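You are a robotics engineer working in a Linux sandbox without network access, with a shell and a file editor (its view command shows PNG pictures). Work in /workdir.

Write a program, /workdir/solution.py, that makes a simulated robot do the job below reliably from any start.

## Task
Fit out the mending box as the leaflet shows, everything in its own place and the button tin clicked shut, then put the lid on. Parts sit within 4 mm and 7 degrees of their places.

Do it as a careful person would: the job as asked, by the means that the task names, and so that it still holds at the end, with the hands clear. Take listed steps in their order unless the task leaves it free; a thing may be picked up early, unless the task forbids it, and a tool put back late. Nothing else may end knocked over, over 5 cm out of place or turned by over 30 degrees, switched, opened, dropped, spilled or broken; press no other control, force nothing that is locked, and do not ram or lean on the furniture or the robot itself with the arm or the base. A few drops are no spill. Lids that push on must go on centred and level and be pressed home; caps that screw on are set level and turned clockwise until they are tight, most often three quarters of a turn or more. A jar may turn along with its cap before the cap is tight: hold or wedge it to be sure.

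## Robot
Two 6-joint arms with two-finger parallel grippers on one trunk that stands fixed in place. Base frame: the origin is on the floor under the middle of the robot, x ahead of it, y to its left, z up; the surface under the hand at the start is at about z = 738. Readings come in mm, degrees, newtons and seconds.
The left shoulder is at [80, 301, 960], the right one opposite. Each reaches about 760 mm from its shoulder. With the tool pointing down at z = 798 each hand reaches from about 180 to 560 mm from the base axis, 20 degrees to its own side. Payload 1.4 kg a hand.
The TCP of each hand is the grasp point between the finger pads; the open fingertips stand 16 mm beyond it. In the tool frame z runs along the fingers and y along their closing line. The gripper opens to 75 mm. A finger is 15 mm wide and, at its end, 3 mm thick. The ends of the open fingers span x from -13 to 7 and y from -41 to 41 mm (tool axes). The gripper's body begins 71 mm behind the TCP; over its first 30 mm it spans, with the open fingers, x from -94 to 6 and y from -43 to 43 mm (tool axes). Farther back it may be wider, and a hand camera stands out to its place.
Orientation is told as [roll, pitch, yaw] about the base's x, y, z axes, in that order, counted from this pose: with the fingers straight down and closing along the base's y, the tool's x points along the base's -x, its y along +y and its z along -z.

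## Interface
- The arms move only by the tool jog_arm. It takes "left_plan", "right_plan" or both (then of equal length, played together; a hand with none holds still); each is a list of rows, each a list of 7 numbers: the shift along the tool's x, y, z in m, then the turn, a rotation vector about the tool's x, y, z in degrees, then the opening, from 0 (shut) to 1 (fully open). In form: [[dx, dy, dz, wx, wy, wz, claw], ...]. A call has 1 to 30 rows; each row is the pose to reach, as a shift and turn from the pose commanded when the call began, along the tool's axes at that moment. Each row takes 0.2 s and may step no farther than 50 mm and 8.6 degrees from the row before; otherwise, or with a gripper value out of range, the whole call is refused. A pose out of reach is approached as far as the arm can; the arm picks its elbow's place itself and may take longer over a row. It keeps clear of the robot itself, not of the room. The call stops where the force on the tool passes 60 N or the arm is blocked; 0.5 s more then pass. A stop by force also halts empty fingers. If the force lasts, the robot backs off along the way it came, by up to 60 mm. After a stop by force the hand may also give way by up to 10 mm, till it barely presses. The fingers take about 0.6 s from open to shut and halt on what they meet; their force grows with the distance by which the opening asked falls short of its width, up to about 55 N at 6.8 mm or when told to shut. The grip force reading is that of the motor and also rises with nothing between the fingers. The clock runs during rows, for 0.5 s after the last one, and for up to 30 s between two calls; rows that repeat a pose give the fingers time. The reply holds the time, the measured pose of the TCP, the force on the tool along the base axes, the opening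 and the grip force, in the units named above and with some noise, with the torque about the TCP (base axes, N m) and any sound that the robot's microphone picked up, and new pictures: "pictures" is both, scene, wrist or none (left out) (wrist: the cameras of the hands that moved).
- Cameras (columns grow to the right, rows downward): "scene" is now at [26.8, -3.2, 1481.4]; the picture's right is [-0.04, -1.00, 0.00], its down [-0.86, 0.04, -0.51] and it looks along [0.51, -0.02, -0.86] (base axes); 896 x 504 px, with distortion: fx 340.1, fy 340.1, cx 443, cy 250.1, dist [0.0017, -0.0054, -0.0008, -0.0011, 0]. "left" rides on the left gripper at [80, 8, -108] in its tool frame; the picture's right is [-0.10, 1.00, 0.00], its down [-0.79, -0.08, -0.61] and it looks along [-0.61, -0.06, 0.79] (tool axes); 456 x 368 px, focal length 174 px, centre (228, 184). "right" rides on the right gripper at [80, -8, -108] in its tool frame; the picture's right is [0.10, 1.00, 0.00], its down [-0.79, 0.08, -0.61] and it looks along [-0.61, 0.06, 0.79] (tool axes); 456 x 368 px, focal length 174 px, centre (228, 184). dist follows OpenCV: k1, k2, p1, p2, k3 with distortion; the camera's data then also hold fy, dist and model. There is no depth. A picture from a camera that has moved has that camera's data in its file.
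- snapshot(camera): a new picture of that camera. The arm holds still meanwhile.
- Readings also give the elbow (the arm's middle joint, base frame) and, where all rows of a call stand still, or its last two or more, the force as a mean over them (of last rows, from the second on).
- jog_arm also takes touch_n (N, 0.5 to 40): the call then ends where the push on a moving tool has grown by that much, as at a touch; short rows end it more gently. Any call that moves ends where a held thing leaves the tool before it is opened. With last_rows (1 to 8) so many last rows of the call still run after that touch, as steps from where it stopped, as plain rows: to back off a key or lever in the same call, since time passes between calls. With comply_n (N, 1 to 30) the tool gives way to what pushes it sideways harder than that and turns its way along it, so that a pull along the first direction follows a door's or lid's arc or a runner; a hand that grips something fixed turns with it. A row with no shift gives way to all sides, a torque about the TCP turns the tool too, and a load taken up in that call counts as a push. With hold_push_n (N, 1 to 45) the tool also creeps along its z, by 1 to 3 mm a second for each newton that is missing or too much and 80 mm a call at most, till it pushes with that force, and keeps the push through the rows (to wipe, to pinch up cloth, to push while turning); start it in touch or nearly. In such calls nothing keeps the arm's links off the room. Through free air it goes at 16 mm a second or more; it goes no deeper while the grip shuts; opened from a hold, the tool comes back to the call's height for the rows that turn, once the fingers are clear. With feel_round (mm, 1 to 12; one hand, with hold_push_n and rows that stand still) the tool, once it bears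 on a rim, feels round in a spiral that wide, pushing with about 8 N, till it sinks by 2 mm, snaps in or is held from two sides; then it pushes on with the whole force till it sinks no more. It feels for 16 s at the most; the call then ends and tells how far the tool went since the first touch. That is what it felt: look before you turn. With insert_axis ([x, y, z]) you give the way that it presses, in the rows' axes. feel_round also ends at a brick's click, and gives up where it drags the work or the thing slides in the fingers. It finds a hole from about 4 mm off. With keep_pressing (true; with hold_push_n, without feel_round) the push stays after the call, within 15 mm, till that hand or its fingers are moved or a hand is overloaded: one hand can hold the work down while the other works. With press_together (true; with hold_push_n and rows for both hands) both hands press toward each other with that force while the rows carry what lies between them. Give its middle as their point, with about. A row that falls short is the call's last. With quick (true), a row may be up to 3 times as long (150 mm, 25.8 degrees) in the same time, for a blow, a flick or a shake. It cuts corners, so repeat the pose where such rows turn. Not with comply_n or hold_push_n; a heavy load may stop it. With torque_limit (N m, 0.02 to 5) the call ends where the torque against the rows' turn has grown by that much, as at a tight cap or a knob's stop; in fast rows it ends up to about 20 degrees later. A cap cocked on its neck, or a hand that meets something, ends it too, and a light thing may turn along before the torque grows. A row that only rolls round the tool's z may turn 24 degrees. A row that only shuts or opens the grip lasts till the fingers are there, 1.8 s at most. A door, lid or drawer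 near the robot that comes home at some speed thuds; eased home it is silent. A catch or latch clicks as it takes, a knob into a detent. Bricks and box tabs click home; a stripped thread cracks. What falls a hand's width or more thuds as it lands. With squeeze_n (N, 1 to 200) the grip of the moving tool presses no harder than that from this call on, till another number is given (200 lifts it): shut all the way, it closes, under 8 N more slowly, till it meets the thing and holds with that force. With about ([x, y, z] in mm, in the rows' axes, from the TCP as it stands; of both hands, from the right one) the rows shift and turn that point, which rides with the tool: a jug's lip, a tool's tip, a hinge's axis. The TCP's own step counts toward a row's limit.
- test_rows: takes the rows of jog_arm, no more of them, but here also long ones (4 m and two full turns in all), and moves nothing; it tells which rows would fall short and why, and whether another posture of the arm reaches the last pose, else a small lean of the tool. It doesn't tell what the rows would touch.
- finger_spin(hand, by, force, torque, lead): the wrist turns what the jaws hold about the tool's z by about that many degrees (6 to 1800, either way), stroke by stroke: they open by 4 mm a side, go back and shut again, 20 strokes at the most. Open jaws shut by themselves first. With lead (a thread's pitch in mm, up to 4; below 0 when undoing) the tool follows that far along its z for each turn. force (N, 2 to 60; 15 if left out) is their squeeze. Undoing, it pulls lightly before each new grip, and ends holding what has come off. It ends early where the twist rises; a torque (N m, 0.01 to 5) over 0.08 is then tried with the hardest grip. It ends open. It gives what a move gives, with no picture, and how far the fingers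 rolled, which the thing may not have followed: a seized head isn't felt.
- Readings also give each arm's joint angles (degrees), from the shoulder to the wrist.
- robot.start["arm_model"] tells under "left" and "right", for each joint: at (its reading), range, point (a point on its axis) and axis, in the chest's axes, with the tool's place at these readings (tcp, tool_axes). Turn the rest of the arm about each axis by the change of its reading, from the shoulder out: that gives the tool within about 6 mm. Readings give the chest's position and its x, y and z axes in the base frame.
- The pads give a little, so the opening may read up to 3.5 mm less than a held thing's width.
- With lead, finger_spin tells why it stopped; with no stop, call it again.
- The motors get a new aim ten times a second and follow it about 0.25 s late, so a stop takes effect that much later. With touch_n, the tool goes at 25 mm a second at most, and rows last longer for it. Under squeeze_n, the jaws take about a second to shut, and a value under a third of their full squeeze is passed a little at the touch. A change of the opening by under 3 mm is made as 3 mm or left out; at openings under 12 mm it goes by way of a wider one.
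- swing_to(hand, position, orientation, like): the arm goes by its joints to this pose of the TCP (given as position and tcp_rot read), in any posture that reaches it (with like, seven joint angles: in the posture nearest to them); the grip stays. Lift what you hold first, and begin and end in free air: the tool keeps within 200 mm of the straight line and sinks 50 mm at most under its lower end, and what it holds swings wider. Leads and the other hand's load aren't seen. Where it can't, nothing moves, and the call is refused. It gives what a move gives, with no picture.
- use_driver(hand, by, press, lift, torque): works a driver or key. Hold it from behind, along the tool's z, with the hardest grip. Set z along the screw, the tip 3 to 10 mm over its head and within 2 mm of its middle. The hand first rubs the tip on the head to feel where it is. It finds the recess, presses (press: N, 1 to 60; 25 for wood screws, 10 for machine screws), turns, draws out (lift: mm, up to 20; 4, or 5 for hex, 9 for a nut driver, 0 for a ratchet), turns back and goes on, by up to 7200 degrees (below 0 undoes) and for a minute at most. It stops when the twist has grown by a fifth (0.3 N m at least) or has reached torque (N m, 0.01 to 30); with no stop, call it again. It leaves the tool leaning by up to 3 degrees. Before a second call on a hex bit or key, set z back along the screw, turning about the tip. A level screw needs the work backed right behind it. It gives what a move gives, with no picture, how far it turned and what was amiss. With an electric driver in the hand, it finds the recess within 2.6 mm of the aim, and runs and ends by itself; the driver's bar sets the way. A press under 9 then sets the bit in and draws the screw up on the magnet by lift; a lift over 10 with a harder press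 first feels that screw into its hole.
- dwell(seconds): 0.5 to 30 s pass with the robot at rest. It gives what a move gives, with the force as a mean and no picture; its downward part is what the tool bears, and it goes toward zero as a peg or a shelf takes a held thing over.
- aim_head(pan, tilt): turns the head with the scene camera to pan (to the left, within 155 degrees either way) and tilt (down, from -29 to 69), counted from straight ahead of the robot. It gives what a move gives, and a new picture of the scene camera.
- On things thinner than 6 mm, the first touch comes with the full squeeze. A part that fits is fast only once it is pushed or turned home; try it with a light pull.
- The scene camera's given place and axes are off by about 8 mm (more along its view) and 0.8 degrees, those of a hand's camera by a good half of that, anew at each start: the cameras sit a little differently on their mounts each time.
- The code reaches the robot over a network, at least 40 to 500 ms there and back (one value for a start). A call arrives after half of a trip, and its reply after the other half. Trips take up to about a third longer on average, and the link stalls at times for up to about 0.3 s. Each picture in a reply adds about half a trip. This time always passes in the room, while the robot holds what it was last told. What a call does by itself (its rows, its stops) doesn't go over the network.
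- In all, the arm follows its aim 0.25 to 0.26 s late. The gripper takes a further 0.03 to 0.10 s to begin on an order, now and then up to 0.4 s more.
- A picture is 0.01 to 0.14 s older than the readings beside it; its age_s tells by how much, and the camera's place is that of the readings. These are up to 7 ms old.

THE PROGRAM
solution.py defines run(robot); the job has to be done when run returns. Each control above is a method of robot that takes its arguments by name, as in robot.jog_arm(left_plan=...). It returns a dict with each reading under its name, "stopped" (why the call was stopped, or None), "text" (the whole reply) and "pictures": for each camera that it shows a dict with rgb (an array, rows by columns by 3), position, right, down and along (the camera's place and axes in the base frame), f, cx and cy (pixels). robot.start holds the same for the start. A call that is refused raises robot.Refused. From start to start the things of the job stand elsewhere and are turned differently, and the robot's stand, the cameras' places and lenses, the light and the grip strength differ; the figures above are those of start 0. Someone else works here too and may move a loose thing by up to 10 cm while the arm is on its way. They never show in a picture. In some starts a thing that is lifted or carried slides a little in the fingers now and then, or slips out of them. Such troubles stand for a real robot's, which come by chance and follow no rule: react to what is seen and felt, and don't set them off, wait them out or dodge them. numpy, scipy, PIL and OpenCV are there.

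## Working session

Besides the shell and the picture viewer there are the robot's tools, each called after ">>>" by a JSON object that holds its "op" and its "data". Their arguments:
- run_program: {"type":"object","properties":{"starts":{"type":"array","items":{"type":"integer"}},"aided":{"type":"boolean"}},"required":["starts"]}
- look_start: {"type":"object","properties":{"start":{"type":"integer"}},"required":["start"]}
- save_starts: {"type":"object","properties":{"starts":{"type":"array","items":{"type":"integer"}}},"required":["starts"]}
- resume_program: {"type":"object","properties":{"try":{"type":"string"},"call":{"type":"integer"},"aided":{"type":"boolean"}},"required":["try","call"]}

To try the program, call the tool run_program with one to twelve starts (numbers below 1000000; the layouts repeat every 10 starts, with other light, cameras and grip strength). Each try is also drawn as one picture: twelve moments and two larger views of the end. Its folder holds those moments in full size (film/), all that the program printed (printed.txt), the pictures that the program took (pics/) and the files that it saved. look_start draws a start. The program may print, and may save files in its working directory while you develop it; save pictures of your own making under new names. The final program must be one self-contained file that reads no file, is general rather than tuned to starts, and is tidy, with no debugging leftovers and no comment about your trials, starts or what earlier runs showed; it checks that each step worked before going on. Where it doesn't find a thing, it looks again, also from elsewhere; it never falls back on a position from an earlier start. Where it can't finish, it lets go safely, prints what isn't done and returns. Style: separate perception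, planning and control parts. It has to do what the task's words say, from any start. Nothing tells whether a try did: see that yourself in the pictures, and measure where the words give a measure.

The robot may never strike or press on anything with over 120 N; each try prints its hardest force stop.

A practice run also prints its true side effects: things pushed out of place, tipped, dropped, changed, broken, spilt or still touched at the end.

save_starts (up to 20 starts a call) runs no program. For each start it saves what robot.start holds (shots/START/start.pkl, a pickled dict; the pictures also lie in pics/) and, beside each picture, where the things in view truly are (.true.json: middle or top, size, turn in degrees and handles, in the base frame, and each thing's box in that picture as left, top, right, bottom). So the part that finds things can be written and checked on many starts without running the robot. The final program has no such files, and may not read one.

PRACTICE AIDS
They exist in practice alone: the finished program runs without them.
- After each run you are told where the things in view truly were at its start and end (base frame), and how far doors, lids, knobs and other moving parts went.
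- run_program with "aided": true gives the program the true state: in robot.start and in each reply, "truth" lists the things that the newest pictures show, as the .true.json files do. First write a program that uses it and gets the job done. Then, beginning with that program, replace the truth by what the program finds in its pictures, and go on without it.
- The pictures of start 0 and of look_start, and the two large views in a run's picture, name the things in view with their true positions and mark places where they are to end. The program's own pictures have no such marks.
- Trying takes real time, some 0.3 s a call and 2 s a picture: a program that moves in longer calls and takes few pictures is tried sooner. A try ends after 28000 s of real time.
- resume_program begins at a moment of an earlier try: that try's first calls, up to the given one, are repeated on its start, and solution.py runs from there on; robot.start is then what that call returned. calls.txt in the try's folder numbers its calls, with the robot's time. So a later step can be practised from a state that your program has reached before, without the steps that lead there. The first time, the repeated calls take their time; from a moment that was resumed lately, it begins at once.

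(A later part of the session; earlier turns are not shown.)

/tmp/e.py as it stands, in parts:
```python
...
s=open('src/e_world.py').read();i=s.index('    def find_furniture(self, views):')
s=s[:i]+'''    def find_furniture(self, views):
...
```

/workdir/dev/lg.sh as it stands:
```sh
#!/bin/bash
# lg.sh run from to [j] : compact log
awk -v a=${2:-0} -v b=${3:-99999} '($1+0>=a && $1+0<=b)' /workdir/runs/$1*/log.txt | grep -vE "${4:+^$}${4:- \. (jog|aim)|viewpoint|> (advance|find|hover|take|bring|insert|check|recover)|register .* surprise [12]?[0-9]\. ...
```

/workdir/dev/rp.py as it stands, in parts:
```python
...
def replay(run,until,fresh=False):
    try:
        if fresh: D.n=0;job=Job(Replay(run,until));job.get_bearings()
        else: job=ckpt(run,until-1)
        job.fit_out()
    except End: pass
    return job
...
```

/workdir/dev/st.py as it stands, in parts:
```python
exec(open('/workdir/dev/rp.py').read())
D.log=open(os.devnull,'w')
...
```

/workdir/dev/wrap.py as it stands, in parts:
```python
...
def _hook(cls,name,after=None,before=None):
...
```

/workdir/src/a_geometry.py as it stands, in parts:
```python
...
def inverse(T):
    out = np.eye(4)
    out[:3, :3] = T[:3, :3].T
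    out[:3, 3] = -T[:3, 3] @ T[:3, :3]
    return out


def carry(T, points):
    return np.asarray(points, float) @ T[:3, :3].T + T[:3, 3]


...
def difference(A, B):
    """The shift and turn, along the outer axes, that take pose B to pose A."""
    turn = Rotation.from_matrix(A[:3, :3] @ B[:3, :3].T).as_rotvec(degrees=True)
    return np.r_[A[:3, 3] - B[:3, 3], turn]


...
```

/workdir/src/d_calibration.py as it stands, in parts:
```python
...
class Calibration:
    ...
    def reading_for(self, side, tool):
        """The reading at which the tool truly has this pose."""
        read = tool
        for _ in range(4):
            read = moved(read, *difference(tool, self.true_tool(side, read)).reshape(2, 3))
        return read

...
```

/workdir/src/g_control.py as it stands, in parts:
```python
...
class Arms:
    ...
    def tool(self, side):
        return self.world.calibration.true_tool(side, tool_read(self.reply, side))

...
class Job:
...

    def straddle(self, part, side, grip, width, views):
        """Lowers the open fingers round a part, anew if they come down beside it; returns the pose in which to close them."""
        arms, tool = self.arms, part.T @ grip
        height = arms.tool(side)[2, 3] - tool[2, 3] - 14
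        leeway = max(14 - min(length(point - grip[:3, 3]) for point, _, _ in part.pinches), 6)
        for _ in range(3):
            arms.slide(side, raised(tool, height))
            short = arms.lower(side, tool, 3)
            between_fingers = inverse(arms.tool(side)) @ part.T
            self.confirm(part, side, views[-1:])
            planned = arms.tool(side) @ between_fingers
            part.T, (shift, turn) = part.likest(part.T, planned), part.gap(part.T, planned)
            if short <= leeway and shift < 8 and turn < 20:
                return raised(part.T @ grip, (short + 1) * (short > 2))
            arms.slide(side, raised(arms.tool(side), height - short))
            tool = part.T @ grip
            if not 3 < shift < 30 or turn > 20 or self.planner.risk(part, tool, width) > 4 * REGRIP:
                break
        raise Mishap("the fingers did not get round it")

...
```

```bash
cd /workdir && cat src/b_models.py
```

```text
# ======================================================================================
# Models of the robot and of the things, the things at nominal size
# ======================================================================================

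PAINT = {
    "table": (109, 124, 106), "tray": (70, 74, 78), "lining": (160, 146, 120), "walnut": (130, 84, 48),
    "beech": (195, 155, 100), "ply": (215, 188, 138), "oak": (130, 94, 58), "hole": (34, 22, 12), "hand": (55, 54, 52),
    "white": (200, 195, 185), "yellow": (205, 165, 35), "red": (160, 38, 34), "green": (42, 106, 48), "blue": (44, 76, 155),
    "black": (38, 38, 36), "purple": (104, 58, 135), "cap": (240, 236, 224), "gold": (185, 145, 55), "silver": (210, 208, 205),
    "grey": (125, 123, 120), "crimson": (168, 50, 52), "orange": (222, 98, 44), "pink": (222, 132, 165), "tin": (50, 105, 145),
    "buttons": (135, 125, 100), "paper": (215, 210, 203), "basket": (150, 145, 130), "dull gold": (92, 52, 16),
    "dull silver": (90, 88, 86),
}
METALS, MOTLEY = ("gold", "silver"), ("buttons",)

# The six joints that move, each counted about its own axis.
SHOULDERS = {"left": np.array([60.0, 300.0, 960.0]), "right": np.array([60.0, -300.0, 960.0])}
OUTWARD = {"left": 1, "right": -1}
JOINT_OFFSETS = ((0, 0, 0), (20, 0, 0), (0, 0, 264), (-60, 0, 245), (0, 0, 73.9), (0, 0, 0))
JOINT_AXES = np.eye(3)[[2, 1, 1, 1, 0, 2]]
JOINT_LIMITS = np.array([[-120, -80, 19, -86, -84, -116], [120, 116, 168, 86, 84, 116]])
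WRIST_TO_TCP = np.array([44.0, 0.0, 166.4])
FULL_OPENING = 75.0
CAMERA = block((75, 99), (-20, 20), (-130, -106), "hand")


def joint_frames(side, joints):
    """The frame of each joint and, last, that of the tool."""
    frames = [pose(SHOULDERS[side])]
    for offset, axis, angle in zip(JOINT_OFFSETS, JOINT_AXES, joints):
        frames.append(frames[-1] @ pose(offset, axis * angle))
    return frames[1:] + [frames[-1] @ pose(WRIST_TO_TCP)]


def tools_for(side, joints):
    """The tool's poses for rows of joint angles."""
    tools = pose(SHOULDERS[side])
    for offset, axis, angles in zip(JOINT_OFFSETS, JOINT_AXES, joints.T):
        steps = np.tile(pose(offset), (len(angles), 1, 1))
        steps[:, :3, :3] = Rotation.from_rotvec(np.outer(angles, axis), degrees=True).as_matrix()
        tools = tools @ steps
    return tools @ pose(WRIST_TO_TCP)


def joints_for(side, tools):
    """Joint angles for a tool pose or an array of them; out of reach the elbow comes out straight."""
    x, z = tools[..., :3, 0], tools[..., :3, 2]
    wrist = tools[..., :3, 3] - tools[..., :3, :3] @ WRIST_TO_TCP - SHOULDERS[side]
    out = unit(wrist * [1, 1, 0])
    pitch = np.arctan2((z * out).sum(-1), z[..., 2]) % (2 * np.pi)
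    far, high = (wrist * out).sum(-1) - 20 - 73.9 * np.sin(pitch), wrist[..., 2] - 73.9 * np.cos(pitch)
    upper, fore = 264.0, np.hypot(60, 245)
    bend = np.arccos(np.clip((far ** 2 + high ** 2 - upper ** 2 - fore ** 2) / (2 * upper * fore), -1, 1))
    shoulder = np.arctan2(far, high) - np.arctan2(fore * np.sin(bend), upper + fore * np.cos(bend))
    elbow = bend + np.arctan2(60, 245)
    level = out * np.cos(pitch)[..., None] - UP * np.sin(pitch)[..., None]
    return np.degrees(np.stack([np.arctan2(out[..., 1], out[..., 0]), shoulder, elbow, pitch - shoulder - elbow,
                                np.arcsin(np.clip((z * np.cross(out, UP)).sum(-1), -1, 1)),
                                np.arctan2((np.cross(level, x) * z).sum(-1), (level * x).sum(-1))], -1))


def camera_room(side, tools):
    """How far a hand's camera stays clear of its own upper arm, for a tool pose or an array of them."""
    azimuth, lean = np.radians(np.moveaxis(joints_for(side, tools)[..., :2, None], -2, 0))
    out = np.cos(azimuth) * (1, 0, 0) + np.sin(azimuth) * (0, 1, 0)
    upper, way = out * np.sin(lean) + UP * np.cos(lean), tools[..., :3, :] @ [*CAMERA.middle, 1] - SHOULDERS[side] - 20 * out
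    return np.linalg.norm(way - upper * (way * upper).sum(-1, keepdims=True).clip(0), axis=-1) - 73


def reachable(side, tool):
    """The tool pose itself, or else one that the arm allows: nearer or farther out, or turned a little about the TCP."""
    for _ in range(150):
        joints, out = joints_for(side, tool), unit((tool[:3, 3] - SHOULDERS[side]) * (1, 1, 0))
        allowed = np.clip(joints, *JOINT_LIMITS)
        if camera_room(side, tool) < 0:
            tool = moved(tool, out)
        elif np.abs(joints - allowed).max() < 0.2:
            return tool
        elif joints[2] != allowed[2]:
            tool = moved(tool, out * np.sign(joints[2] - allowed[2]))
        else:
            tool = moved(tool, turn=0.25 * difference(joint_frames(side, allowed)[-1], tool)[3:])
    return joint_frames(side, allowed)[-1]


# Sections through a finger, from its tip: z, the x of its back and its thickness. Its front is straight.
FINGER = ((15, -4.3, 2.3), (3, -15.5, 4.1), (-14, -25.8, 7.5), (-42, -49.7, 19.4), (-54, -92, 24.3), (-65, -92, 25.2))
FINGER_FRONT = 6.5


def finger_solids(opening):
    return [Hull([(x, sign * (opening / 2 + y), z) for z, back, thick in pair for x in (back, FINGER_FRONT)
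                  for y in (0, thick)], "hand") for sign in (-1, 1) for pair in zip(FINGER, FINGER[1:])]


def palm_solids(opening):
    half = max(opening / 2 + 26, 44)
    return [block((-94, 6), (-half, half), (-74, -62), "hand"), block((-94, 0), (-44, 44), (-100, -74), "hand"),
            Round((-170, -100), 30, "hand", at=(-44, 0))]


@functools.lru_cache(maxsize=None)
def hand_body(opening):
    return Body("hand", finger_solids(opening) + palm_solids(opening))


@functools.lru_cache(maxsize=None)
def hand_points(opening):
    """Points all over a hand and its camera, the closest together at the fingertips."""
    heights, backs, thicknesses = np.transpose(FINGER[::-1])
    points = []
    for z in [*range(15, -42, -3), *range(-42, -55, -2)]:
        count = {15: 3, 9: 4, 3: 4, -6: 5, -15: 5, -24: 5, -33: 5, -42: 5, -54: 7}.get(z, 2)
        xs = np.linspace(np.interp(z, heights, backs), FINGER_FRONT, count)
        section = [(x, np.interp(z, heights, thicknesses)) for x in xs] + [(x, 0) for x in xs[[0, -1]] if count > 4]
        section += [(xs[0], share * section[0][1]) for share in (0.1, 0.55) if z < -25]
        points += [(x, sign * (opening / 2 + y), z) for x, y in section for sign in (-1, 1)]
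    plate, palm, wrist = palm_solids(opening)
    points += itertools.product(np.linspace(-94, 6, 5), np.linspace(-1, 1, 5) * plate.corners[:, 1].max(), [-62])
    points += [(x, y, z) for x, z in ((30, -95), (55, -95), (77, -98), (96, -106), (96, -118), (96, -130), (75, -135)) for y in (-20, 0, 20)]
    return np.vstack([points, palm.corners, wrist.corners[::7]])


LIMBS = [Body("limb", [Round((-30, size + 30), radius, "hand")]) for size, radius in ((264, 45), (252, 42), (74, 38))]
LIMBS.append(Body("limb", [CAMERA, block((0, 75), (-15, 15), (-135, -95), "hand")]))


def limb_bodies(side, tool):
    """The upper arm, forearm, wrist and camera for a pose of the tool."""
    frames = joint_frames(side, joints_for(side, tool))
    return [limb.at(T) for limb, T in zip(LIMBS, (frames[1], frames[2] @ pose(turn=(0, -13.8, 0)), frames[3], tool))]


# The box's frame: x to the right as the leaflet draws it, y to the back, z up from the table.
FLOOR, SHOULDER, LIP = 10.0, 45.7, 52.4
SPINDLES = dict(zip(("white", "yellow", "red", "green", "blue", "black"), ((x, 53) for x in (-111, -69, -21, 21, 69, 111))))
SOCKETS = {"green": (-20, -3), "purple": (20, -3)}
PEGS = {"gold": (-110, -3), "silver": (-70, -3)}
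TIN_RING, CUSHION_RING, MUSHROOM_SOCKET, TAPE_FRAME = (0, -52), (-90, -52), (90, -11), (90, -58)
LONG_SLOT, SHORT_SLOTS = 20, (-45, 45)
TRAY_FLOOR, LEAFLET_WIDTH = 6.0, 430.0
ROUND = 48


def frame_solids(inner, outer, zs, paint, at=(0, 0)):
    """Four walls round a rectangle, given by its inner and outer half sizes."""
    x, y = at
    return [wall for s in (-1, 1) for wall in (
        block((x + s * inner[0], x + s * outer[0]), (y - outer[1], y + outer[1]), zs, paint),
        block((x - outer[0], x + outer[0]), (y + s * inner[1], y + s * outer[1]), zs, paint))]


def box_solids():
    solids = [block((-135, 135), (-85, 85), (0, FLOOR), "lining")]
    solids += frame_solids((135, 85), (145, 95), (0, SHOULDER), "walnut")
    solids += frame_solids((135, 85), (137.8, 87.6), (SHOULDER, LIP), "walnut")
    solids += frame_solids((26.3, 10.6), (30.3, 14.6), (FLOOR, 21.5), "beech", TAPE_FRAME)
    for end, rib in itertools.product((-1, 1), (np.array([3.9, 6.2]), np.array([-3.9, -6.2]))):
        solids.append(block((end * 135, end * 129.3), LONG_SLOT + rib, (FLOOR, 51.6), "walnut"))
        solids += [block(x + rib, (end * 85, end * 79.3), (FLOOR, 51.6), "walnut") for x in SHORT_SLOTS]
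    for colour, at in SPINDLES.items():
        solids += [Round((FLOOR, FLOOR + 0.3), 10.6, colour, at=at), Round((FLOOR, 42.8), 3, "beech", at=at)]
    for colour, at in zip(("gold", "grey"), PEGS.values()):
        solids += [Round((FLOOR, FLOOR + 0.3), 11.8, colour, at=at), Round((FLOOR, 56), 5.4, "beech", at=at)]
    solids += [Round((FLOOR, 27), 11.8, colour, 8.9, at) for colour, at in SOCKETS.items()]
    return solids + [Round((FLOOR, 29.5), 12.9, "beech", 10.7, MUSHROOM_SOCKET),
                     Round((FLOOR, 18), 26.9, "beech", 23.4, TIN_RING), Round((FLOOR, 18), 29.2, "beech", 25.8, CUSHION_RING)]


def lid_solids():
    return (frame_solids((128.8, 78), (145, 95), (37, 40.2), "walnut") + frame_solids((140, 90), (145, 95), (0, 37), "walnut")
            + [block((-128.8, 128.8), (-10.4, 10.4), (37, 40.2), "walnut"), block((-35, 35), (-6.7, 6.7), (40.2, 64), "beech")])


def divider_solids(half, notches, notched, whole):
    """A divider that is notched between two heights and whole between two others."""
    ends = np.reshape([-half, *(x + side for x in notches for side in (-3, 3)), half], (-1, 2))
    return [block((-half, half), (-2.1, 2.1), whole, "ply")] + [block(xs, (-2.1, 2.1), notched, "ply") for xs in ends]


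def tray_solids(half):
    inner = np.subtract(half, 3)
    return [block(*np.outer(inner, (-1, 1)), (0, TRAY_FLOOR), "tray")] + frame_solids(inner, half, (0, 12.5), "tray")


def notions_tray_solids():
    stands = [Round((TRAY_FLOOR, 17.4), radius, "oak", radius - 2.4, (-36.6, y)) for y, radius in ((97.5, 12.2), (30, 13.2), (-37.4, 12.2))]
    return tray_solids((159, 139)) + stands + [Round((TRAY_FLOOR, 34.5), 5.5, "beech", at=(-113, y)) for y in (30, -104.7)]


def basket_solids():
    corners = np.array([(x, y, 0) for x in (-1, 1) for y in (-1, 1)])
    tub = Hull(np.vstack([corners * (174, 114, 0), corners * (183, 123, 0) + UP * 85]), "basket")
    return [tub] + frame_solids((177, 117), (185, 125), (84, 87), "cap")


def heap_solids(outline):
    out = unit(outline - outline.mean(0))
    return [Hull(np.vstack([outline - 20 * out, outline + UP * 110]), "basket")]


def leaflet_solids():
    tent = [(x, y, z) for x, z in ((0, 0), (0.365, 0.63), (0.3, 0)) for y in (-0.5, 0.5)]
    foot = np.multiply([(0.25, 0.48), (-0.5, 0.5), (0, 0.002)], LEAFLET_WIDTH)
    return [Hull(np.multiply(tent, LEAFLET_WIDTH), "paper"), block(*foot, "paper")]


def lathe(profile, paint):
    return [Round((low[0], high[0]), (low[1], high[1]), paint) for low, high in zip(profile, profile[1:])]


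class Thing(Body):
    """A body that stands on the table.

    rests are the tilts about its x at which it stays put, the usual one first. It looks the same in
    so many turns about its z, and upside down if it is reversible.
    """

    def __init__(self, name, solids, scale=1.0, paint=None, rests=(0,), turns=1, reversible=False):
        super().__init__(name, solids, None, scale, paint)
        self.rests, self.turns, self.reversible = [pose(turn=(tilt, 0, 0)) for tilt in rests], turns, reversible
        self.flip = moved(np.eye(4), turn=(180, 0, 0), about=self.middle * scale)
        self.symmetries = np.array([way @ spin(360 * k / turns) for way in (np.eye(4), self.flip)[:1 + reversible] for k in range(turns)])
        self.grain = float(np.clip(np.ptp(self.corners, axis=0).min() / 10, self.reach / 55, 10).clip(1.3))
        self.certainty = 0.0

    def standing(self, T, place):
        """The pose, turned like T, in which it stands on a place."""
        body = self.at(T)
        return moved(T, np.subtract(place, [*body.centre[:2], body.foot]))

    def likest(self, T, other):
        """Of the poses that look like T, the one turned most like another."""
        poses = T @ self.symmetries
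        return poses[np.einsum("nij,ij->n", poses[:, :3, :3], other[:3, :3]).argmax()]

    def gap(self, T, other):
        """How far its middle is shifted, and how far it is turned, between two poses."""
        turn = difference(self.likest(T, other), other)[3:]
        turn = np.cross(turn, other[:3, 2]) if self.turns == ROUND else turn
        return length(self.at(T).centre - self.at(other).centre), length(turn)

    def ways_to_rest(self, step):
        """Its different resting orientations, at most so many degrees apart."""
        ways = []
        for rest, angle in itertools.product(self.rests, np.linspace(0, 360, 4 * int(np.ceil(90 / step)), endpoint=False)):
            T = spin(angle) @ rest
            if not ways or np.einsum("nij,mij->nm", (T @ self.symmetries)[:, :3, :3], np.array(ways)[:, :3, :3]).max() < 1 + 2 * np.cos(np.radians(step / 2)):
                ways.append(T)
        return ways


class Part(Thing):
    """A thing that belongs in the box.

    seat is its pose in the box and mouth the height above that at which it enters its holder.
    Each pinch is a point to grip it at, the direction in which the fingers close and its width there.
    notch is the x of a notch that makes its ends differ. A lid is pushed on, and may have to click.
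    What swivels can turn any way in the fingers. It is parked while it waits in the seat of its twin.
    patience is how many seconds may still be spent on freeing it.
    """

    def __init__(self, name, solids, scale, seat, mouth, pinches, squeeze=22, notch=None, lid=False, clicks=False, swivels=False, **looks):
        super().__init__(name, solids, scale, **looks)
        self.notch, self.lid, self.clicks, self.swivels = notch, lid, clicks, swivels
        self.last_seen, self.parked, self.origins, self.examined, self.letdowns, self.misgrips = None, False, [], [], [], []
        self.seat, self.mouth, self.squeeze = moved(seat, seat[:3, 3] * (scale - 1)), mouth * scale, squeeze
        self.pinches = [(np.multiply(point, scale), np.array(closing, float), width * scale) for point, closing, width in pinches]
        self.seated, self.failures, self.patience, self.trouble = False, 0, 2700, "its turn did not come"

    def forget(self):
        self.last_seen = self.last_seen if self.T is None else self.centre
        self.T, self.certainty, self.seated, self.parked = None, 0.0, False, False


def round_part(name, solids, scale, place, mouth, heights, width, long=0, level=FLOOR, slantwise=(), **more):
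    """A part that is pinched across at some heights, end to end if it is told how long it is, or slantwise as told."""
    pinches = [((0, 0, height), (0, 1, 0), width) for height in heights] + [((0, 0, long / 2), UP, long)] * (long > 0)
    return Part(name, solids, scale, pose((*place, level)), mouth, [*pinches, *slantwise], turns=ROUND, **more)


def divider(name, solids, scale, seat, offsets, **more):
    pinches = [((x, 0, 30), (0, 1, 0), 4) for x in offsets]
    return Part(name, solids, scale, seat, LIP - FLOOR, pinches, squeeze=55, **more)


def reel(colour, scale):
    solids = [Round((4.3, 47.7), 12.2, colour), Round((0, 4.3), 12.9, "beech", 4.4), Round((47.7, 52), 12.9, "beech", 4.4),
              Round((0.3, 51.7), 4.4, "hole")]
    return round_part(colour + " reel", solids, scale, SPINDLES[colour], 35, (43, 34, 26), 26, 52, rests=(0, 90), reversible=True, squeeze=40)


def needle_case(colour, scale):
    solids = [Round((0, 45.6), 7.6, colour)] + lathe([(45.6, 8.2), (59.2, 8.2), (63, 6.3)], "cap")
    return round_part(colour + " needle case", solids, scale, SOCKETS[colour], 17, (50, 40, 30), 16, 63, rests=(0, 90))


def thimble(metal, scale):
    solids = [Round((0, 1.6), 9.8, metal, 7.45), Round((0.3, 1.6), 7.45, "dull " + metal)] + lathe([(1.6, 9.4), (20.1, 7.7), (22, 4.5)], metal)
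    return round_part(metal + " thimble", solids, scale, PEGS[metal], 20, (10, 13), 18.5, 22, level=38.8,
                      slantwise=[((0, -1, 10), unit((0, 1, 1)), 26.6)], rests=(0, 94, 180), squeeze=16)


def tape_measure(scale):
    rim = carry(spin(7.5), ring(24))
    rim *= 25.5 / (np.abs(rim) ** 3.5).sum(1, keepdims=True) ** (1 / 3.5)
    solids = [Hull(np.vstack([rim - UP * 9.1, rim + UP * 9.1]), "pink"), Round((-9.3, 9.3), 11.1, "cap")]
    pinches = [((0, 11, 0), (0, 0, 1), 18), ((0, 4, 0), (1, 0, 0), 50), ((0, 0, 2), (1, 0, 0), 50)]
    return Part("tape measure", solids, scale, pose((*TAPE_FRAME, FLOOR + 25.2), (90, 0, 0)), 11.5, pinches,
                rests=(90, 0), turns=4, reversible=True, squeeze=18)


def leaflet_steps(scale):
    """The parts, step by step as the leaflet has them put in."""
    tin = [Round((0, 43.8), 22.5, "tin", 19.4), Round((1, 45.5), 19.4, "buttons")]
    cushion = [Dome(17.3, 27.2, 26.25, 26.7, "crimson"), Round((0, 17.3), 25.2, "beech")]
    mushroom = [Dome(47.1, 47.1, 21.1, 16, "orange"), Round((42.6, 47.1), (20.6, 21.1), "orange"), Round((0, 42.6), 9.1, "beech")]
    return [
        [divider("long divider", divider_solids(134.3, SHORT_SLOTS, (21, 42), (0, 21)), scale,
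                 pose((0, LONG_SLOT, FLOOR)), (0, 22, 70, 100), turns=2)],
        [divider(f"short divider {k + 1}", divider_solids(84.3, [LONG_SLOT], (0, 21), (21, 42)), scale,
                 pose((x, 0, FLOOR), (0, 0, 90)), (-8, -35, 46, -60, 62), notch=LONG_SLOT)
         for k, x in enumerate(SHORT_SLOTS)],
        [reel(colour, scale) for colour in SPINDLES],
        [needle_case(colour, scale) for colour in SOCKETS] + [thimble(metal, scale) for metal in PEGS],
        [round_part("button tin", tin, scale, TIN_RING, 8, (34, 38), 44.5, rests=(0, 90), squeeze=16),
         round_part("pin cushion", cushion, scale, CUSHION_RING, 8, (27, 30), 52, rests=(0, 90), squeeze=16)],
        [round_part("tin lid", lathe([(0, 26.15), (11.2, 26), (12.6, 23)], "silver"), scale, TIN_RING, 11, (6, 8), 52,
                    level=FLOOR + 37, squeeze=16, lid=True, clicks=True)],
        [round_part("darning mushroom", mushroom, scale, MUSHROOM_SOCKET, 19.5, (47,), 42, rests=(0, 75), squeeze=40, swivels=True), tape_measure(scale)],
        [Part("box lid", lid_solids(), scale, pose((0, 0, SHOULDER)), LIP - SHOULDER,
              [((x, 0, 61), (0, 1, 0), 13.4) for x in (0, 12, 22)], squeeze=55, lid=True, turns=2)],
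    ]


PLATFORM = Body("platform", [block((-300, 160), (-430, 430), (796, 857), "hand"), Round((857, 1250), 25, "hand"),
                             *(Round((857, 920), 50, "hand", at=shoulder[:2]) for shoulder in SHOULDERS.values())], np.eye(4))
```

```bash
cd /workdir && cat > /tmp/r1.py <<'E'
exec(open('/workdir/dev/rp.py').read())
_hook(Job,'straddle',lambda s,r,p,side,*a:f'tool {r[:3,3]} cur {s.arms.tool(side)[:3,3]} diff {difference(r,s.arms.tool(side))} part {p.centre} axis {p.T[:3,2]} read {s.world.calibration.reading_for(side,r)[:3,3]}')
_hook(Job,'confirm',lambda s,r,p,side,*a:f'cur {s.arms.tool(side)[:3,3]} part {p.centre} axis {p.T[:3,2]} intool {(inverse(s.arms.tool(side))@p.T)[:3,2]} {carry(inverse(s.arms.tool(side)),p.centre)}')
job=replay('051_start58',710)
E
python /tmp/r1.py 2>&1 | grep -v " jog\|viewpoint\|path" | cut -c1-250 | tail -30
```

```text
 676     0s  ATTEMPT silver thimble 1.25 real 1 cpu 1
 676     0s   > advance
 676     0s    > find
 678  1473s     register right agr 0.79 surprise 6.1 box [ 420.6   59.2  745.5 -101.3] scale 0.949 [0.1s]
 681  1482s     register right agr 0.67 surprise 15.5 box [ 420.6   59.3  745.5 -101.3] scale 0.949 [0.1s]
 683  1486s     register right agr 0.73 surprise 21.7 box [ 420.5   59.2  745.5 -101.3] scale 0.949 [0.1s]
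 683  1486s     scrutinise silver thimble [ 315.  -143.7  759.9] tilt 94 cert 0.40 terr [-2.   1.3 -1.1] [3.0s]
 683  1486s     review box lid True [ 322.4 -295.2  782.3] tilt 0 cert 0.26 terr [-1.6 -0.2 -0.7] [0.3s]
 683  1486s     search_for TapMea:24 [0.4s]
 683  1486s     search_for TapMea:24 [0.2s]
 683  1486s     search_for TapMea:24 [0.2s]
 683  1486s    > hover
 683  1486s     pick silver thimble cost 14.9 right [ 322. -144.  770.] tilt 27 width 17.55517176193099 stations 61 [9.0s]
 687  1510s      register right agr 0.74 surprise 6.9 box [ 420.5   59.2  745.5 -101.3] scale 0.949 [0.1s]
 687  1510s      review silver thimble True [ 314.1 -143.8  759. ] tilt 94 cert 0.30 terr [-2.9  1.2 -2. ] [0.7s]
 687  1510s     confirm cur [ 323.  -143.1  817.4] part [ 314.1 -143.8  759. ] axis [ 1.  -0.2 -0.1] intool [-0.9 -0.1 -0.4] [-17.9  -1.6  56.2] [0.9s]
 687  1510s    > take
 694  1517s      lower 12.7 [0.0s]
 695  1518s       register right agr 0.69 surprise 22.6 box [ 420.4   59.2  745.5 -101.3] scale 0.949 [0.1s]
 695  1518s       review silver thimble True [ 313.2 -147.5  759.5] tilt 94 cert 0.28 terr [-3.8 -2.5 -1.5] [0.4s]
 695  1518s      confirm cur [ 322.3 -146.2  784. ] part [ 313.2 -147.5  759.5] axis [ 1.  -0.2 -0.1] intool [-0.9 -0.  -0.4] [-3.2 -3.3 25.8] [0.5s]
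 705  1527s      lower 1.4 [0.0s]
 706  1528s       review silver thimble True [ 314.8 -144.5  760. ] tilt 94 cert 0.59 terr [-2.2  0.5 -1. ] [0.7s]
 706  1528s      confirm cur [ 318.5 -150.5  772. ] part [ 314.8 -144.5  760. ] axis [ 1.  -0.  -0.1] intool [-0.9  0.2 -0.4] [-0.9  5.1 13. ] [0.7s]
 706  1528s     straddle tool [ 322.1 -144.6  770.6] cur [ 318.5 -150.5  772. ] diff [ 3.5  5.9 -1.4  0.4 -0.  13.4] part [ 314.8 -144.5  760. ] axis [ 1.  -0.  -0.1] read [ 320.3 -141.1  768.9] [1.2s]
 708  1531s     lower 0.8 [0.0s]
```

```bash
cd /workdir && X="path|search_for|viewpoint" W=170 dev/lg.sh 051_start49 850 1024 | head -150
```

```text
852 review box lid True [595.3 -254 778.2] tilt 0 cert 0.33 terr [4.3 -2 -1.8]
859 lower -0.4
860 review box lid True [594.4 -253.7 778] tilt 1 cert 0.21 terr [3.4 -1.7 -2]
861 lower -1.4
863 strain 9.4 z 819.7 grip [-2.7 0 65.2] [([576.0, -255.0, 788.0], [745.0, 830.0])]
864 strain 9.0 z 861.0 grip [-2.7 0 65.2] [([558.0, -257.0, 829.0], [776.0, 882.0])]
865 put cost 1.6 [540 122 850] tilt 52 onward 0.0 tilt 0
870 register right agr 0.58 surprise 51.9 box [542.7 122.9 735.8 10.8]
870 in_hand box lid agr 0.63 moved(tool) [0 -0.5 -1.1 -0.3 -1.7 -0.2] off seat [-17.1 -10.3 57.1 -2.2 2.1 1.6]  [4.9 -3.1 -0.1]
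871 droop [-7.3 -4 -10.4 -1.6 2.1 0.6]
873 register left agr 0.27 surprise inf box [542.7 122.9 735.8 10.8]
873 register right agr 0.31 surprise inf box [542.7 122.9 735.8 10.8]
873 in_hand box lid agr 0.64 moved(tool) [-0.2 0.1 0.2 -0 0 -0.1] off seat [-2.1 0.6 13.3 -0.3 0.3 0.5]  [3.9 -2.3 0.1]
878 lower 10.5
882 lower 7.1
882 sink True [6.3 1.1 5]
884 > press_home
891 lower 14.4
896 lower 13.6
901 register left agr 0.31 surprise inf box [542.7 122.9 735.8 10.8]
901 seen_through 0.07 agr 0.55
901 check_seat box lid False off [3.8 0.3 1.9 -0.5 1.1 -0.6] [547.2 123.4 820.6] tilt 1 cert 0.21 terr [1.2 -0.6 -5.4]
903 register left agr 0.23 surprise inf box [542.7 122.9 735.8 10.8]
903 seen_through 0.08 agr 0.60
903 check_seat box lid False off [5.4 -1.1 3.3 -0.9 1 0] [548.7 122.3 822.1] tilt 1 cert 0.21 terr [2.7 -1.7 -3.9]
907 register right agr 0.27 surprise inf box [542.7 122.9 735.8 10.8]
907 seen_through 0.07 agr 0.73
907 check_seat box lid False off [7.2 0.6 1.9 -0.6 1.3 -0.7] [550.8 123.8 820.6] tilt 1 cert 0.21 terr [4.8 -0.2 -5.4]
911 register left agr 0.32 surprise inf box [542.7 122.9 735.8 10.8]
911 seen_through 0.08 agr 0.66
911 check_seat box lid False off [5.4 -1.5 3.2 -0.6 1.3 -0.9] [549 121.8 821.9] tilt 1 cert 0.21 terr [3 -2.2 -4.1]
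911 MISHAP advance it does not sit in its place
911 ATTEMPT box lid 1.0 real 2449 cpu 290
913 review box lid True [550.3 124.7 822] tilt 2 cert 0.19 terr [4.3 0.7 -4]
916 register left agr 0.38 surprise 40.6 box [543 122.5 735.8 10.9]
916 review box lid True [552.4 124.7 821.4] tilt 2 cert 0.17 terr [6.4 0.7 -4.6]
918 register left agr 0.35 surprise inf box [543 122.5 735.8 10.9]
918 review box lid True [551.4 126.4 820] tilt 1 cert 0.15 terr [5.4 2.4 -6]
938 register left agr 0.09 surprise inf box [543 122.5 735.8 10.9]
938 register left agr 0.09 surprise inf box [543 122.5 735.8 10.9]
938 register left agr 0.12 surprise inf box [543 122.5 735.8 10.9]
938 register left agr 0.11 surprise inf box [543 122.5 735.8 10.9]
938 register left agr 0.11 surprise inf box [543 122.5 735.8 10.9]
942 register left agr 0.17 surprise inf box [543 122.5 735.8 10.9]
942 register left agr 0.17 surprise inf box [543 122.5 735.8 10.9]
942 register left agr 0.14 surprise inf box [543 122.5 735.8 10.9]
942 register left agr 0.21 surprise inf box [543 122.5 735.8 10.9]
942 register left agr 0.21 surprise inf box [543 122.5 735.8 10.9]
944 pick box lid cost 11.4 right [546 125 856] tilt 51 width 14 stations 1
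949 review box lid False None
949 MISHAP hover it is no longer where it was
949 ATTEMPT box lid 2.0 real 2617 cpu 316
949 > inspect
953 register left agr 0.12 surprise inf box [543 122.5 735.8 10.9]
953 register left agr 0.12 surprise inf box [543 122.5 735.8 10.9]
953 register left agr 0.11 surprise inf box [543 122.5 735.8 10.9]
953 register left agr 0.10 surprise inf box [543 122.5 735.8 10.9]
953 register left agr 0.10 surprise inf box [543 122.5 735.8 10.9]
960 register scene agr 0.32 surprise inf box [543 122.5 735.8 10.9]
960 register scene agr 0.31 surprise inf box [543 122.5 735.8 10.9]
960 MISHAP inspect the box was not where it had been
960 ATTEMPT box lid 3.0 real 2658 cpu 327
960 > inspect
963 register left agr 0.08 surprise inf box [543 122.5 735.8 10.9]
963 register left agr 0.08 surprise inf box [543 122.5 735.8 10.9]
963 register left agr 0.20 surprise inf box [543 122.5 735.8 10.9]
963 register left agr 0.19 surprise inf box [543 122.5 735.8 10.9]
963 register left agr 0.19 surprise inf box [543 122.5 735.8 10.9]
965 register left agr 0.10 surprise inf box [543 122.5 735.8 10.9]
965 register left agr 0.10 surprise inf box [543 122.5 735.8 10.9]
965 register left agr 0.10 surprise inf box [543 122.5 735.8 10.9]
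965 register left agr 0.10 surprise inf box [543 122.5 735.8 10.9]
965 register left agr 0.10 surprise inf box [543 122.5 735.8 10.9]
967 register left agr 0.10 surprise inf box [543 122.5 735.8 10.9]
967 register left agr 0.10 surprise inf box [543 122.5 735.8 10.9]
967 register left agr 0.07 surprise inf box [543 122.5 735.8 10.9]
967 register left agr 0.11 surprise inf box [543 122.5 735.8 10.9]
967 register left agr 0.11 surprise inf box [543 122.5 735.8 10.9]
974 register scene agr 0.32 surprise inf box [543 122.5 735.8 10.9]
974 register scene agr 0.31 surprise inf box [543 122.5 735.8 10.9]
974 MISHAP inspect the box was not where it had been
974 ATTEMPT box lid 4.0 real 2709 cpu 342
974 > inspect
977 register left agr 0.12 surprise inf box [543 122.5 735.8 10.9]
977 register left agr 0.12 surprise inf box [543 122.5 735.8 10.9]
977 register left agr 0.18 surprise inf box [543 122.5 735.8 10.9]
977 register left agr 0.17 surprise inf box [543 122.5 735.8 10.9]
977 register left agr 0.17 surprise inf box [543 122.5 735.8 10.9]
979 register left agr 0.07 surprise inf box [543 122.5 735.8 10.9]
979 register left agr 0.07 surprise inf box [543 122.5 735.8 10.9]
979 register left agr 0.09 surprise inf box [543 122.5 735.8 10.9]
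979 register left agr 0.23 surprise inf box [543 122.5 735.8 10.9]
979 register left agr 0.23 surprise inf box [543 122.5 735.8 10.9]
981 register left agr 0.13 surprise inf box [543 122.5 735.8 10.9]
981 register left agr 0.13 surprise inf box [543 122.5 735.8 10.9]
981 register left agr 0.10 surprise inf box [543 122.5 735.8 10.9]
981 register left agr 0.22 surprise inf box [543 122.5 735.8 10.9]
981 register left agr 0.22 surprise inf box [543 122.5 735.8 10.9]
988 register scene agr 0.34 surprise inf box [543 122.5 735.8 10.9]
988 register scene agr 0.31 surprise inf box [543 122.5 735.8 10.9]
988 MISHAP inspect the box was not where it had been
988 ATTEMPT box lid 5.0 real 2778 cpu 356
988 > inspect
991 register left agr 0.10 surprise inf box [543 122.5 735.8 10.9]
991 register left agr 0.10 surprise inf box [543 122.5 735.8 10.9]
991 register left agr 0.09 surprise inf box [543 122.5 735.8 10.9]
991 register left agr 0.18 surprise inf box [543 122.5 735.8 10.9]
991 register left agr 0.18 surprise inf box [543 122.5 735.8 10.9]
993 register left agr 0.11 surprise inf box [543 122.5 735.8 10.9]
993 register left agr 0.11 surprise inf box [543 122.5 735.8 10.9]
993 register left agr 0.19 surprise inf box [543 122.5 735.8 10.9]
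993 register left agr 0.18 surprise inf box [543 122.5 735.8 10.9]
993 register left agr 0.18 surprise inf box [543 122.5 735.8 10.9]
995 register left agr 0.12 surprise inf box [543 122.5 735.8 10.9]
995 register left agr 0.12 surprise inf box [543 122.5 735.8 10.9]
995 register left agr 0.19 surprise inf box [543 122.5 735.8 10.9]
995 register left agr 0.18 surprise inf box [543 122.5 735.8 10.9]
995 register left agr 0.18 surprise inf box [543 122.5 735.8 10.9]
1002 register scene agr 0.24 surprise inf box [543 122.5 735.8 10.9]
1002 register scene agr 0.27 surprise inf box [543 122.5 735.8 10.9]
1002 MISHAP inspect the box was not where it had been
1002 ATTEMPT box lid 6.0 real 2867 cpu 371
1002 > inspect
1005 register left agr 0.07 surprise inf box [543 122.5 735.8 10.9]
1005 register left agr 0.07 surprise inf box [543 122.5 735.8 10.9]
1005 register left agr 0.09 surprise inf box [543 122.5 735.8 10.9]
1005 register left agr 0.11 surprise inf box [543 122.5 735.8 10.9]
1005 register left agr 0.11 surprise inf box [543 122.5 735.8 10.9]
1007 register left agr 0.07 surprise inf box [543 122.5 735.8 10.9]
1007 register left agr 0.07 surprise inf box [543 122.5 735.8 10.9]
1007 register left agr 0.10 surprise inf box [543 122.5 735.8 10.9]
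1007 register left agr 0.14 surprise inf box [543 122.5 735.8 10.9]
1007 register left agr 0.14 surprise inf box [543 122.5 735.8 10.9]
1013 register right agr 0.06 surprise inf box [543 122.5 735.8 10.9]
1013 register right agr 0.06 surprise inf box [543 122.5 735.8 10.9]
1013 register right agr 0.05 surprise inf box [543 122.5 735.8 10.9]
1013 register right agr 0.09 surprise inf box [543 122.5 735.8 10.9]
1013 register right agr 0.09 surprise inf box [543 122.5 735.8 10.9]
1020 register scene agr 0.27 surprise inf box [543 122.5 735.8 10.9]
1020 register scene agr 0.25 surprise inf box [543 122.5 735.8 10.9]
1020 MISHAP inspect the box was not where it had been
1024 END ['box lid'] real 2963 cpu 385
```

```bash
cd /workdir && X="register" W=190 dev/lg.sh 051_start49 864 950 j | head -150
```

```text
864  jog r 7 [562.6, -255.8, 861.1] F [-0.1, 0.3, -7.7] w 14.6 
864 strain 9.0 z 861.0 grip [-2.7 0 65.2] [([558.0, -257.0, 829.0], [776.0, 882.0])]
865  jog r 7 [563.5, -256.7, 919.4] F [-1.4, 0.2, -8.2] w 14.6 
865 > bring
865 put cost 1.6 [540 122 850] tilt 52 onward 0.0 tilt 0
865 path right room -50
866  jog l 12 [329.0, 257.8, 976.3] F [-0.8, 0.9, -1.1] w 75.0 
867  jog l 4 [329.2, 302.6, 974.8] F [0.2, 0.0, -0.3] w 75.0 
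868  jog r 23 [524.2, 118.7, 910.9] F [-0.2, 0.3, -6.9] w 14.6 
868 viewpoint left cost 6.4 [456 295 1011] tilt 56
869  jog l 19 [455.0, 292.6, 1011.9] F [-0.7, 0.1, -0.3] w 75.0 
870  jog lr 1 {'pictures': 'wrist'} [524.2, 118.6, 910.7] F [0.2, 0.6, -6.5] w 14.6 
870 in_hand box lid agr 0.63 moved(tool) [0 -0.5 -1.1 -0.3 -1.7 -0.2] off seat [-17.1 -10.3 57.1 -2.2 2.1 1.6]  [4.9 -3.1 -0.1]
870 > insert
871  jog r 22 [525.2, 117.6, 911.1] F [-1.9, -2.4, -7.2] w 14.6 
871 droop [-7.3 -4 -10.4 -1.6 2.1 0.6]
872  jog r 4 [538.1, 126.3, 866.9] F [-0.7, -0.8, -7.3] w 14.6 
873  jog lr 1 {'pictures': 'wrist'} [538.1, 126.3, 867.1] F [-0.5, -0.7, -7.1] w 14.6 
873 in_hand box lid agr 0.64 moved(tool) [-0.2 0.1 0.2 -0 0 -0.1] off seat [-2.1 0.6 13.3 -0.3 0.3 0.5]  [3.9 -2.3 0.1]
874  jog r 1 [543.1, 126.4, 863.8] F [-1.4, -0.8, -1.5] w 14.8 
875  jog r 1 [544.8, 127.7, 863.4] F [0.3, 0.5, -0.5] w 14.6 
876  jog r 1 [546.2, 128.6, 861.9] F [-3.4, -2.4, -0.8] w 14.6 
877  jog r 1 [549.0, 129.7, 862.1] F [-1.4, 0.0, 1.5] w 14.8 
878  jog r 2 [546.6, 127.4, 866.1] F [0.1, 1.1, -6.7] w 14.6 
878 lower 10.5
879  jog r 22 [543.8, 126.4, 860.4] F [-1.5, -1.8, -3.7] w 14.6 
880  jog r 1 [544.3, 127.0, 858.7] F [-1.5, -3.2, -1.3] w 14.6 
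881  jog r 1 [544.9, 127.0, 857.4] F [-0.7, -1.7, 3.5] w 14.6 
882  jog r 1 [545.3, 127.0, 859.3] F [-1.9, -3.5, -1.8] w 14.6 
882 lower 7.1
882 sink True [6.3 1.1 5]
883  jog r 1 {'squeeze_n': 200} [547.9, 130.4, 864.0] F [-0.4, -1.4, 0.2] w 22.6 
884  jog r 9 [554.9, 133.2, 932.7] F [-3.3, -3.2, -1.1] w 22.6 
884 > press_home
884 path left room -85
885  jog r 18 [234.8, -81.1, 969.0] F [0.9, 2.1, 0.2] w 22.6 
886  jog r 13 [332.9, -285.4, 963.8] F [-1.0, 0.6, -0.7] w 22.6 
887  jog l 21 [537.1, 121.4, 888.2] F [-2.8, 1.4, -0.4] w 0.0 
888  jog l 1 [537.0, 121.2, 883.6] F [0.5, -0.4, -0.3] w 0.0 
889  jog l 1 [536.8, 121.4, 878.5] F [0.4, -0.5, 0.1] w 0.0 
890  jog l 1 [537.1, 121.6, 877.0] F [-0.2, 0.5, 8.0] w 0.0 
891  jog l 1 [537.4, 121.9, 877.4] F [-2.2, 0.3, 0.7] w 0.0 
891 lower 14.4
892  jog l 15 {'hold_push_n': 30, 'insert_axis': [0.34, -0.0, 0.94]} [534.6, 122.3, 866.3] F [-6.2, 2.6, 28.1] w 0.0 
893  jog l 10 {'hold_push_n': 1, 'insert_axis': [0.34, -0.0, 0.94]} [537.3, 121.5, 877.2] F [-2.3, 0.7, 1.9] w 0.0 
894  jog l 1 [537.1, 121.5, 876.8] F [-2.9, 0.4, 4.8] w 0.0 
895  jog l 1 [537.1, 121.4, 876.1] F [-1.6, 1.2, 12.6] w 0.0 
896  jog l 1 [537.1, 121.3, 876.6] F [-3.1, 1.2, 6.5] w 0.0 
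896 lower 13.6
897  jog l 15 {'hold_push_n': 45, 'insert_axis': [0.34, -0.0, 0.94]} [534.1, 123.3, 863.0] F [-9.5, 3.4, 46.2] w 0.0 
898  jog l 10 {'hold_push_n': 1, 'insert_axis': [0.34, -0.0, 0.94]} [537.4, 120.9, 877.0] F [-2.6, 1.9, 2.4] w 0.0 
899  jog l 1 [537.1, 121.7, 876.9] F [-0.7, -0.5, 10.7] w 0.0 
900  jog l 4 [535.9, 122.5, 918.5] F [-0.7, 0.2, -0.5] w 0.0 
901  jog lr 1 {'pictures': 'wrist'} [332.9, -285.4, 963.8] F [-0.8, -0.5, -0.8] w 22.6 
901 > check
901 seen_through 0.07 agr 0.55
901 check_seat box lid False off [3.8 0.3 1.9 -0.5 1.1 -0.6] [547.2 123.4 820.6] tilt 1 cert 0.21 terr [1.2 -0.6 -5.4]
901 viewpoint left cost 3.7 [510 120 902] tilt 51
901 viewpoint right cost 5.0 [532 139 908] tilt 58
902  jog l 21 [509.6, 117.2, 901.1] F [1.9, 0.0, 0.1] w 74.4 
903  jog l 1 {'pictures': 'wrist'} [509.2, 117.3, 900.7] F [2.0, -0.1, -0.6] w 74.4 
903 seen_through 0.08 agr 0.60
903 check_seat box lid False off [5.4 -1.1 3.3 -0.9 1 0] [548.7 122.3 822.1] tilt 1 cert 0.21 terr [2.7 -1.7 -3.9]
903 viewpoint left cost 5.6 [584 173 904] tilt 16
903 viewpoint right cost 4.8 [540 104 932] tilt 47
903 path right room -55
904  jog l 14 [365.6, 268.4, 980.3] F [0.0, -0.3, 0.4] w 74.4 
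905  jog l 11 [339.1, 324.9, 977.8] F [2.3, -0.1, 0.6] w 74.4 
906  jog r 23 [536.7, 106.0, 942.0] F [1.2, 1.0, 0.1] w 74.8 
907  jog r 1 {'pictures': 'wrist'} [536.5, 107.5, 941.3] F [-0.2, 0.1, -0.3] w 74.8 
907 seen_through 0.07 agr 0.73
907 check_seat box lid False off [7.2 0.6 1.9 -0.6 1.3 -0.7] [550.8 123.8 820.6] tilt 1 cert 0.21 terr [4.8 -0.2 -5.4]
907 viewpoint left cost 5.0 [549 134 912] tilt 41
907 viewpoint right cost 6.3 [554 112 919] tilt 56
907 path left room -56
908  jog r 13 [315.8, -140.2, 975.3] F [-0.3, -0.6, -1.0] w 74.8 
909  jog r 21 [339.7, -323.9, 971.4] F [1.3, -0.2, 0.7] w 74.8 
910  jog l 18 [546.3, 131.6, 916.1] F [0.5, 0.4, -0.1] w 74.4 
911  jog l 1 {'pictures': 'wrist'} [546.3, 131.7, 916.0] F [0.2, -0.8, 0.0] w 74.4 
911 seen_through 0.08 agr 0.66
911 check_seat box lid False off [5.4 -1.5 3.2 -0.6 1.3 -0.9] [549 121.8 821.9] tilt 1 cert 0.21 terr [3 -2.2 -4.1]
911 MISHAP advance it does not sit in its place
911 > recover
911 ATTEMPT box lid 1.0 real 2449 cpu 290
911 > advance
911 > find
911 viewpoint left cost 2.3 [515 154 927] tilt 44
912  jog l 3 [512.7, 150.4, 927.0] F [0.3, 0.8, -0.6] w 74.4 
913  jog l 1 {'pictures': 'wrist'} [512.8, 150.7, 927.0] F [0.0, -0.1, -0.8] w 74.4 
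913 review box lid True [550.3 124.7 822] tilt 2 cert 0.19 terr [4.3 0.7 -4]
913 viewpoint left cost 3.4 [529 187 883] tilt 19
914  jog l 24 [480.8, 183.8, 897.5] F [-1.4, -0.4, 0.5] w 74.4 
915  jog l 22 [524.1, 183.2, 883.4] F [2.1, -1.2, -0.5] w 74.4 
916  jog l 1 {'pictures': 'wrist'} [524.1, 183.3, 883.1] F [-0.1, -0.4, 0.4] w 74.4 
916 review box lid True [552.4 124.7 821.4] tilt 2 cert 0.17 terr [6.4 0.7 -4.6]
916 viewpoint left cost 3.9 [560 145 894] tilt 28
917  jog l 6 [554.7, 142.5, 896.3] F [-1.9, 0.5, -0.3] w 74.4 
918  jog l 1 {'pictures': 'wrist'} [555.0, 141.7, 896.3] F [0.7, 0.0, -0.1] w 74.4 
918 review box lid True [551.4 126.4 820] tilt 1 cert 0.15 terr [5.4 2.4 -6]
919  jog l 10 [345.8, 158.9, 982.1] F [0.8, -0.4, 0.6] w 74.4 
920  jog l 24 [178.2, 560.5, 980.5] F [0.9, 0.4, 0.7] w 74.4 
921  jog l 4 [99.1, 577.6, 982.1] F [-0.8, -0.6, 0.1] w 74.4 
922  jog r 2 [338.4, -324.9, 969.9] F [-1.1, -0.4, -0.8] w 74.8 
923  jog r 23 [57.8, -577.6, 962.7] F [0.6, 0.8, -0.5] w 74.8 
924  aim 0 {'pan': 30, 'tilt': 56} [99.0, 577.6, 982.1] F [-0.1, -0.5, -0.4] w 74.4 
925  aim 0 {'pan': -15, 'tilt': 56} [99.0, 577.6, 982.1] F [-0.4, -0.3, 0.2] w 74.4 
925 search_for BoxLid:0
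925 search_for BoxLid:0
925 viewpoint left cost 1.7 [544 525 857] tilt 28
925 viewpoint right cost inf None
926  jog l 24 [513.3, 546.0, 870.2] F [2.4, 1.1, 0.2] w 74.4 
927  jog l 2 [538.1, 522.2, 860.5] F [-2.1, -1.1, -0.3] w 74.4 
928  jog l 1 {'pictures': 'wrist'} [538.2, 522.0, 860.6] F [-1.0, -0.3, 0.0] w 74.4 
928 search_for BoxLid:0
928 viewpoint left cost 1.8 [360 375 868] tilt 33
928 viewpoint right cost 5.6 [445 205 917] tilt 65
929  jog l 17 [355.2, 372.7, 870.2] F [0.5, -0.3, 0.3] w 74.4 
930  jog l 1 {'pictures': 'wrist'} [354.6, 372.3, 869.8] F [0.5, 0.0, 0.2] w 74.4 
930 search_for BoxLid:0
930 viewpoint left cost 1.6 [576 339 873] tilt 44
930 viewpoint right cost 5.2 [552 252 890] tilt 67
931  jog l 11 [571.6, 336.1, 874.7] F [0.9, -0.1, -0.7] w 74.4 
932  jog l 1 {'pictures': 'wrist'} [571.6, 336.2, 874.4] F [0.1, 0.0, 0.2] w 74.4 
932 search_for BoxLid:0
932 viewpoint left cost 1.5 [377 535 855] tilt 28
932 viewpoint right cost 10.3 [346 339 879] tilt 61
933  jog l 17 [372.1, 533.4, 857.7] F [1.1, 0.9, 0.0] w 74.4 
934  jog l 1 {'pictures': 'wrist'} [371.9, 533.3, 857.4] F [0.9, 1.2, -0.5] w 74.4 
934 search_for BoxLid:0
934 viewpoint left cost 2.4 [568 253 847] tilt 13
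934 viewpoint right cost 4.4 [605 144 876] tilt 61
935  jog l 21 [564.2, 254.1, 850.9] F [-2.5, 0.6, 0.9] w 74.4 
936  jog l 1 {'pictures': 'wrist'} [564.2, 253.8, 851.2] F [-0.7, 0.5, 0.9] w 74.4 
936 search_for BoxLid:0
936 viewpoint left cost 2.7 [501 138 866] tilt 23
936 viewpoint right cost 3.8 [488 58 870] tilt 51
937  jog l 7 [495.4, 138.5, 866.8] F [-2.7, 0.0, 0.9] w 74.4 
938  jog l 1 {'pictures': 'wrist'} [495.5, 138.5, 867.0] F [-1.2, -0.1, 0.2] w 74.4 
938 search_for BoxLid:0
938 viewpoint left cost 2.4 [645 110 859] tilt 39
938 viewpoint right cost 4.3 [630 -29 876] tilt 49
939  jog l 16 [642.8, 108.0, 860.4] F [-2.6, 0.8, -0.6] w 74.4 
940  jog l 1 {'pictures': 'wrist'} [643.4, 107.9, 860.9] F [-0.5, 0.6, -0.7] w 74.4 
940 search_for BoxLid:0
940 viewpoint left cost 2.3 [480 133 860] tilt 31
940 viewpoint right cost 5.0 [472 75 864] tilt 24
941  jog l 19 [477.6, 129.7, 861.4] F [2.4, -1.9, -0.3] w 74.4 
942  jog l 1 {'pictures': 'wrist'} [476.8, 129.7, 860.8] F [1.3, 0.3, -0.1] w 74.4 
942 search_for BoxLid:0
942 viewpoint left cost 2.9 [700 426 857] tilt 46
```

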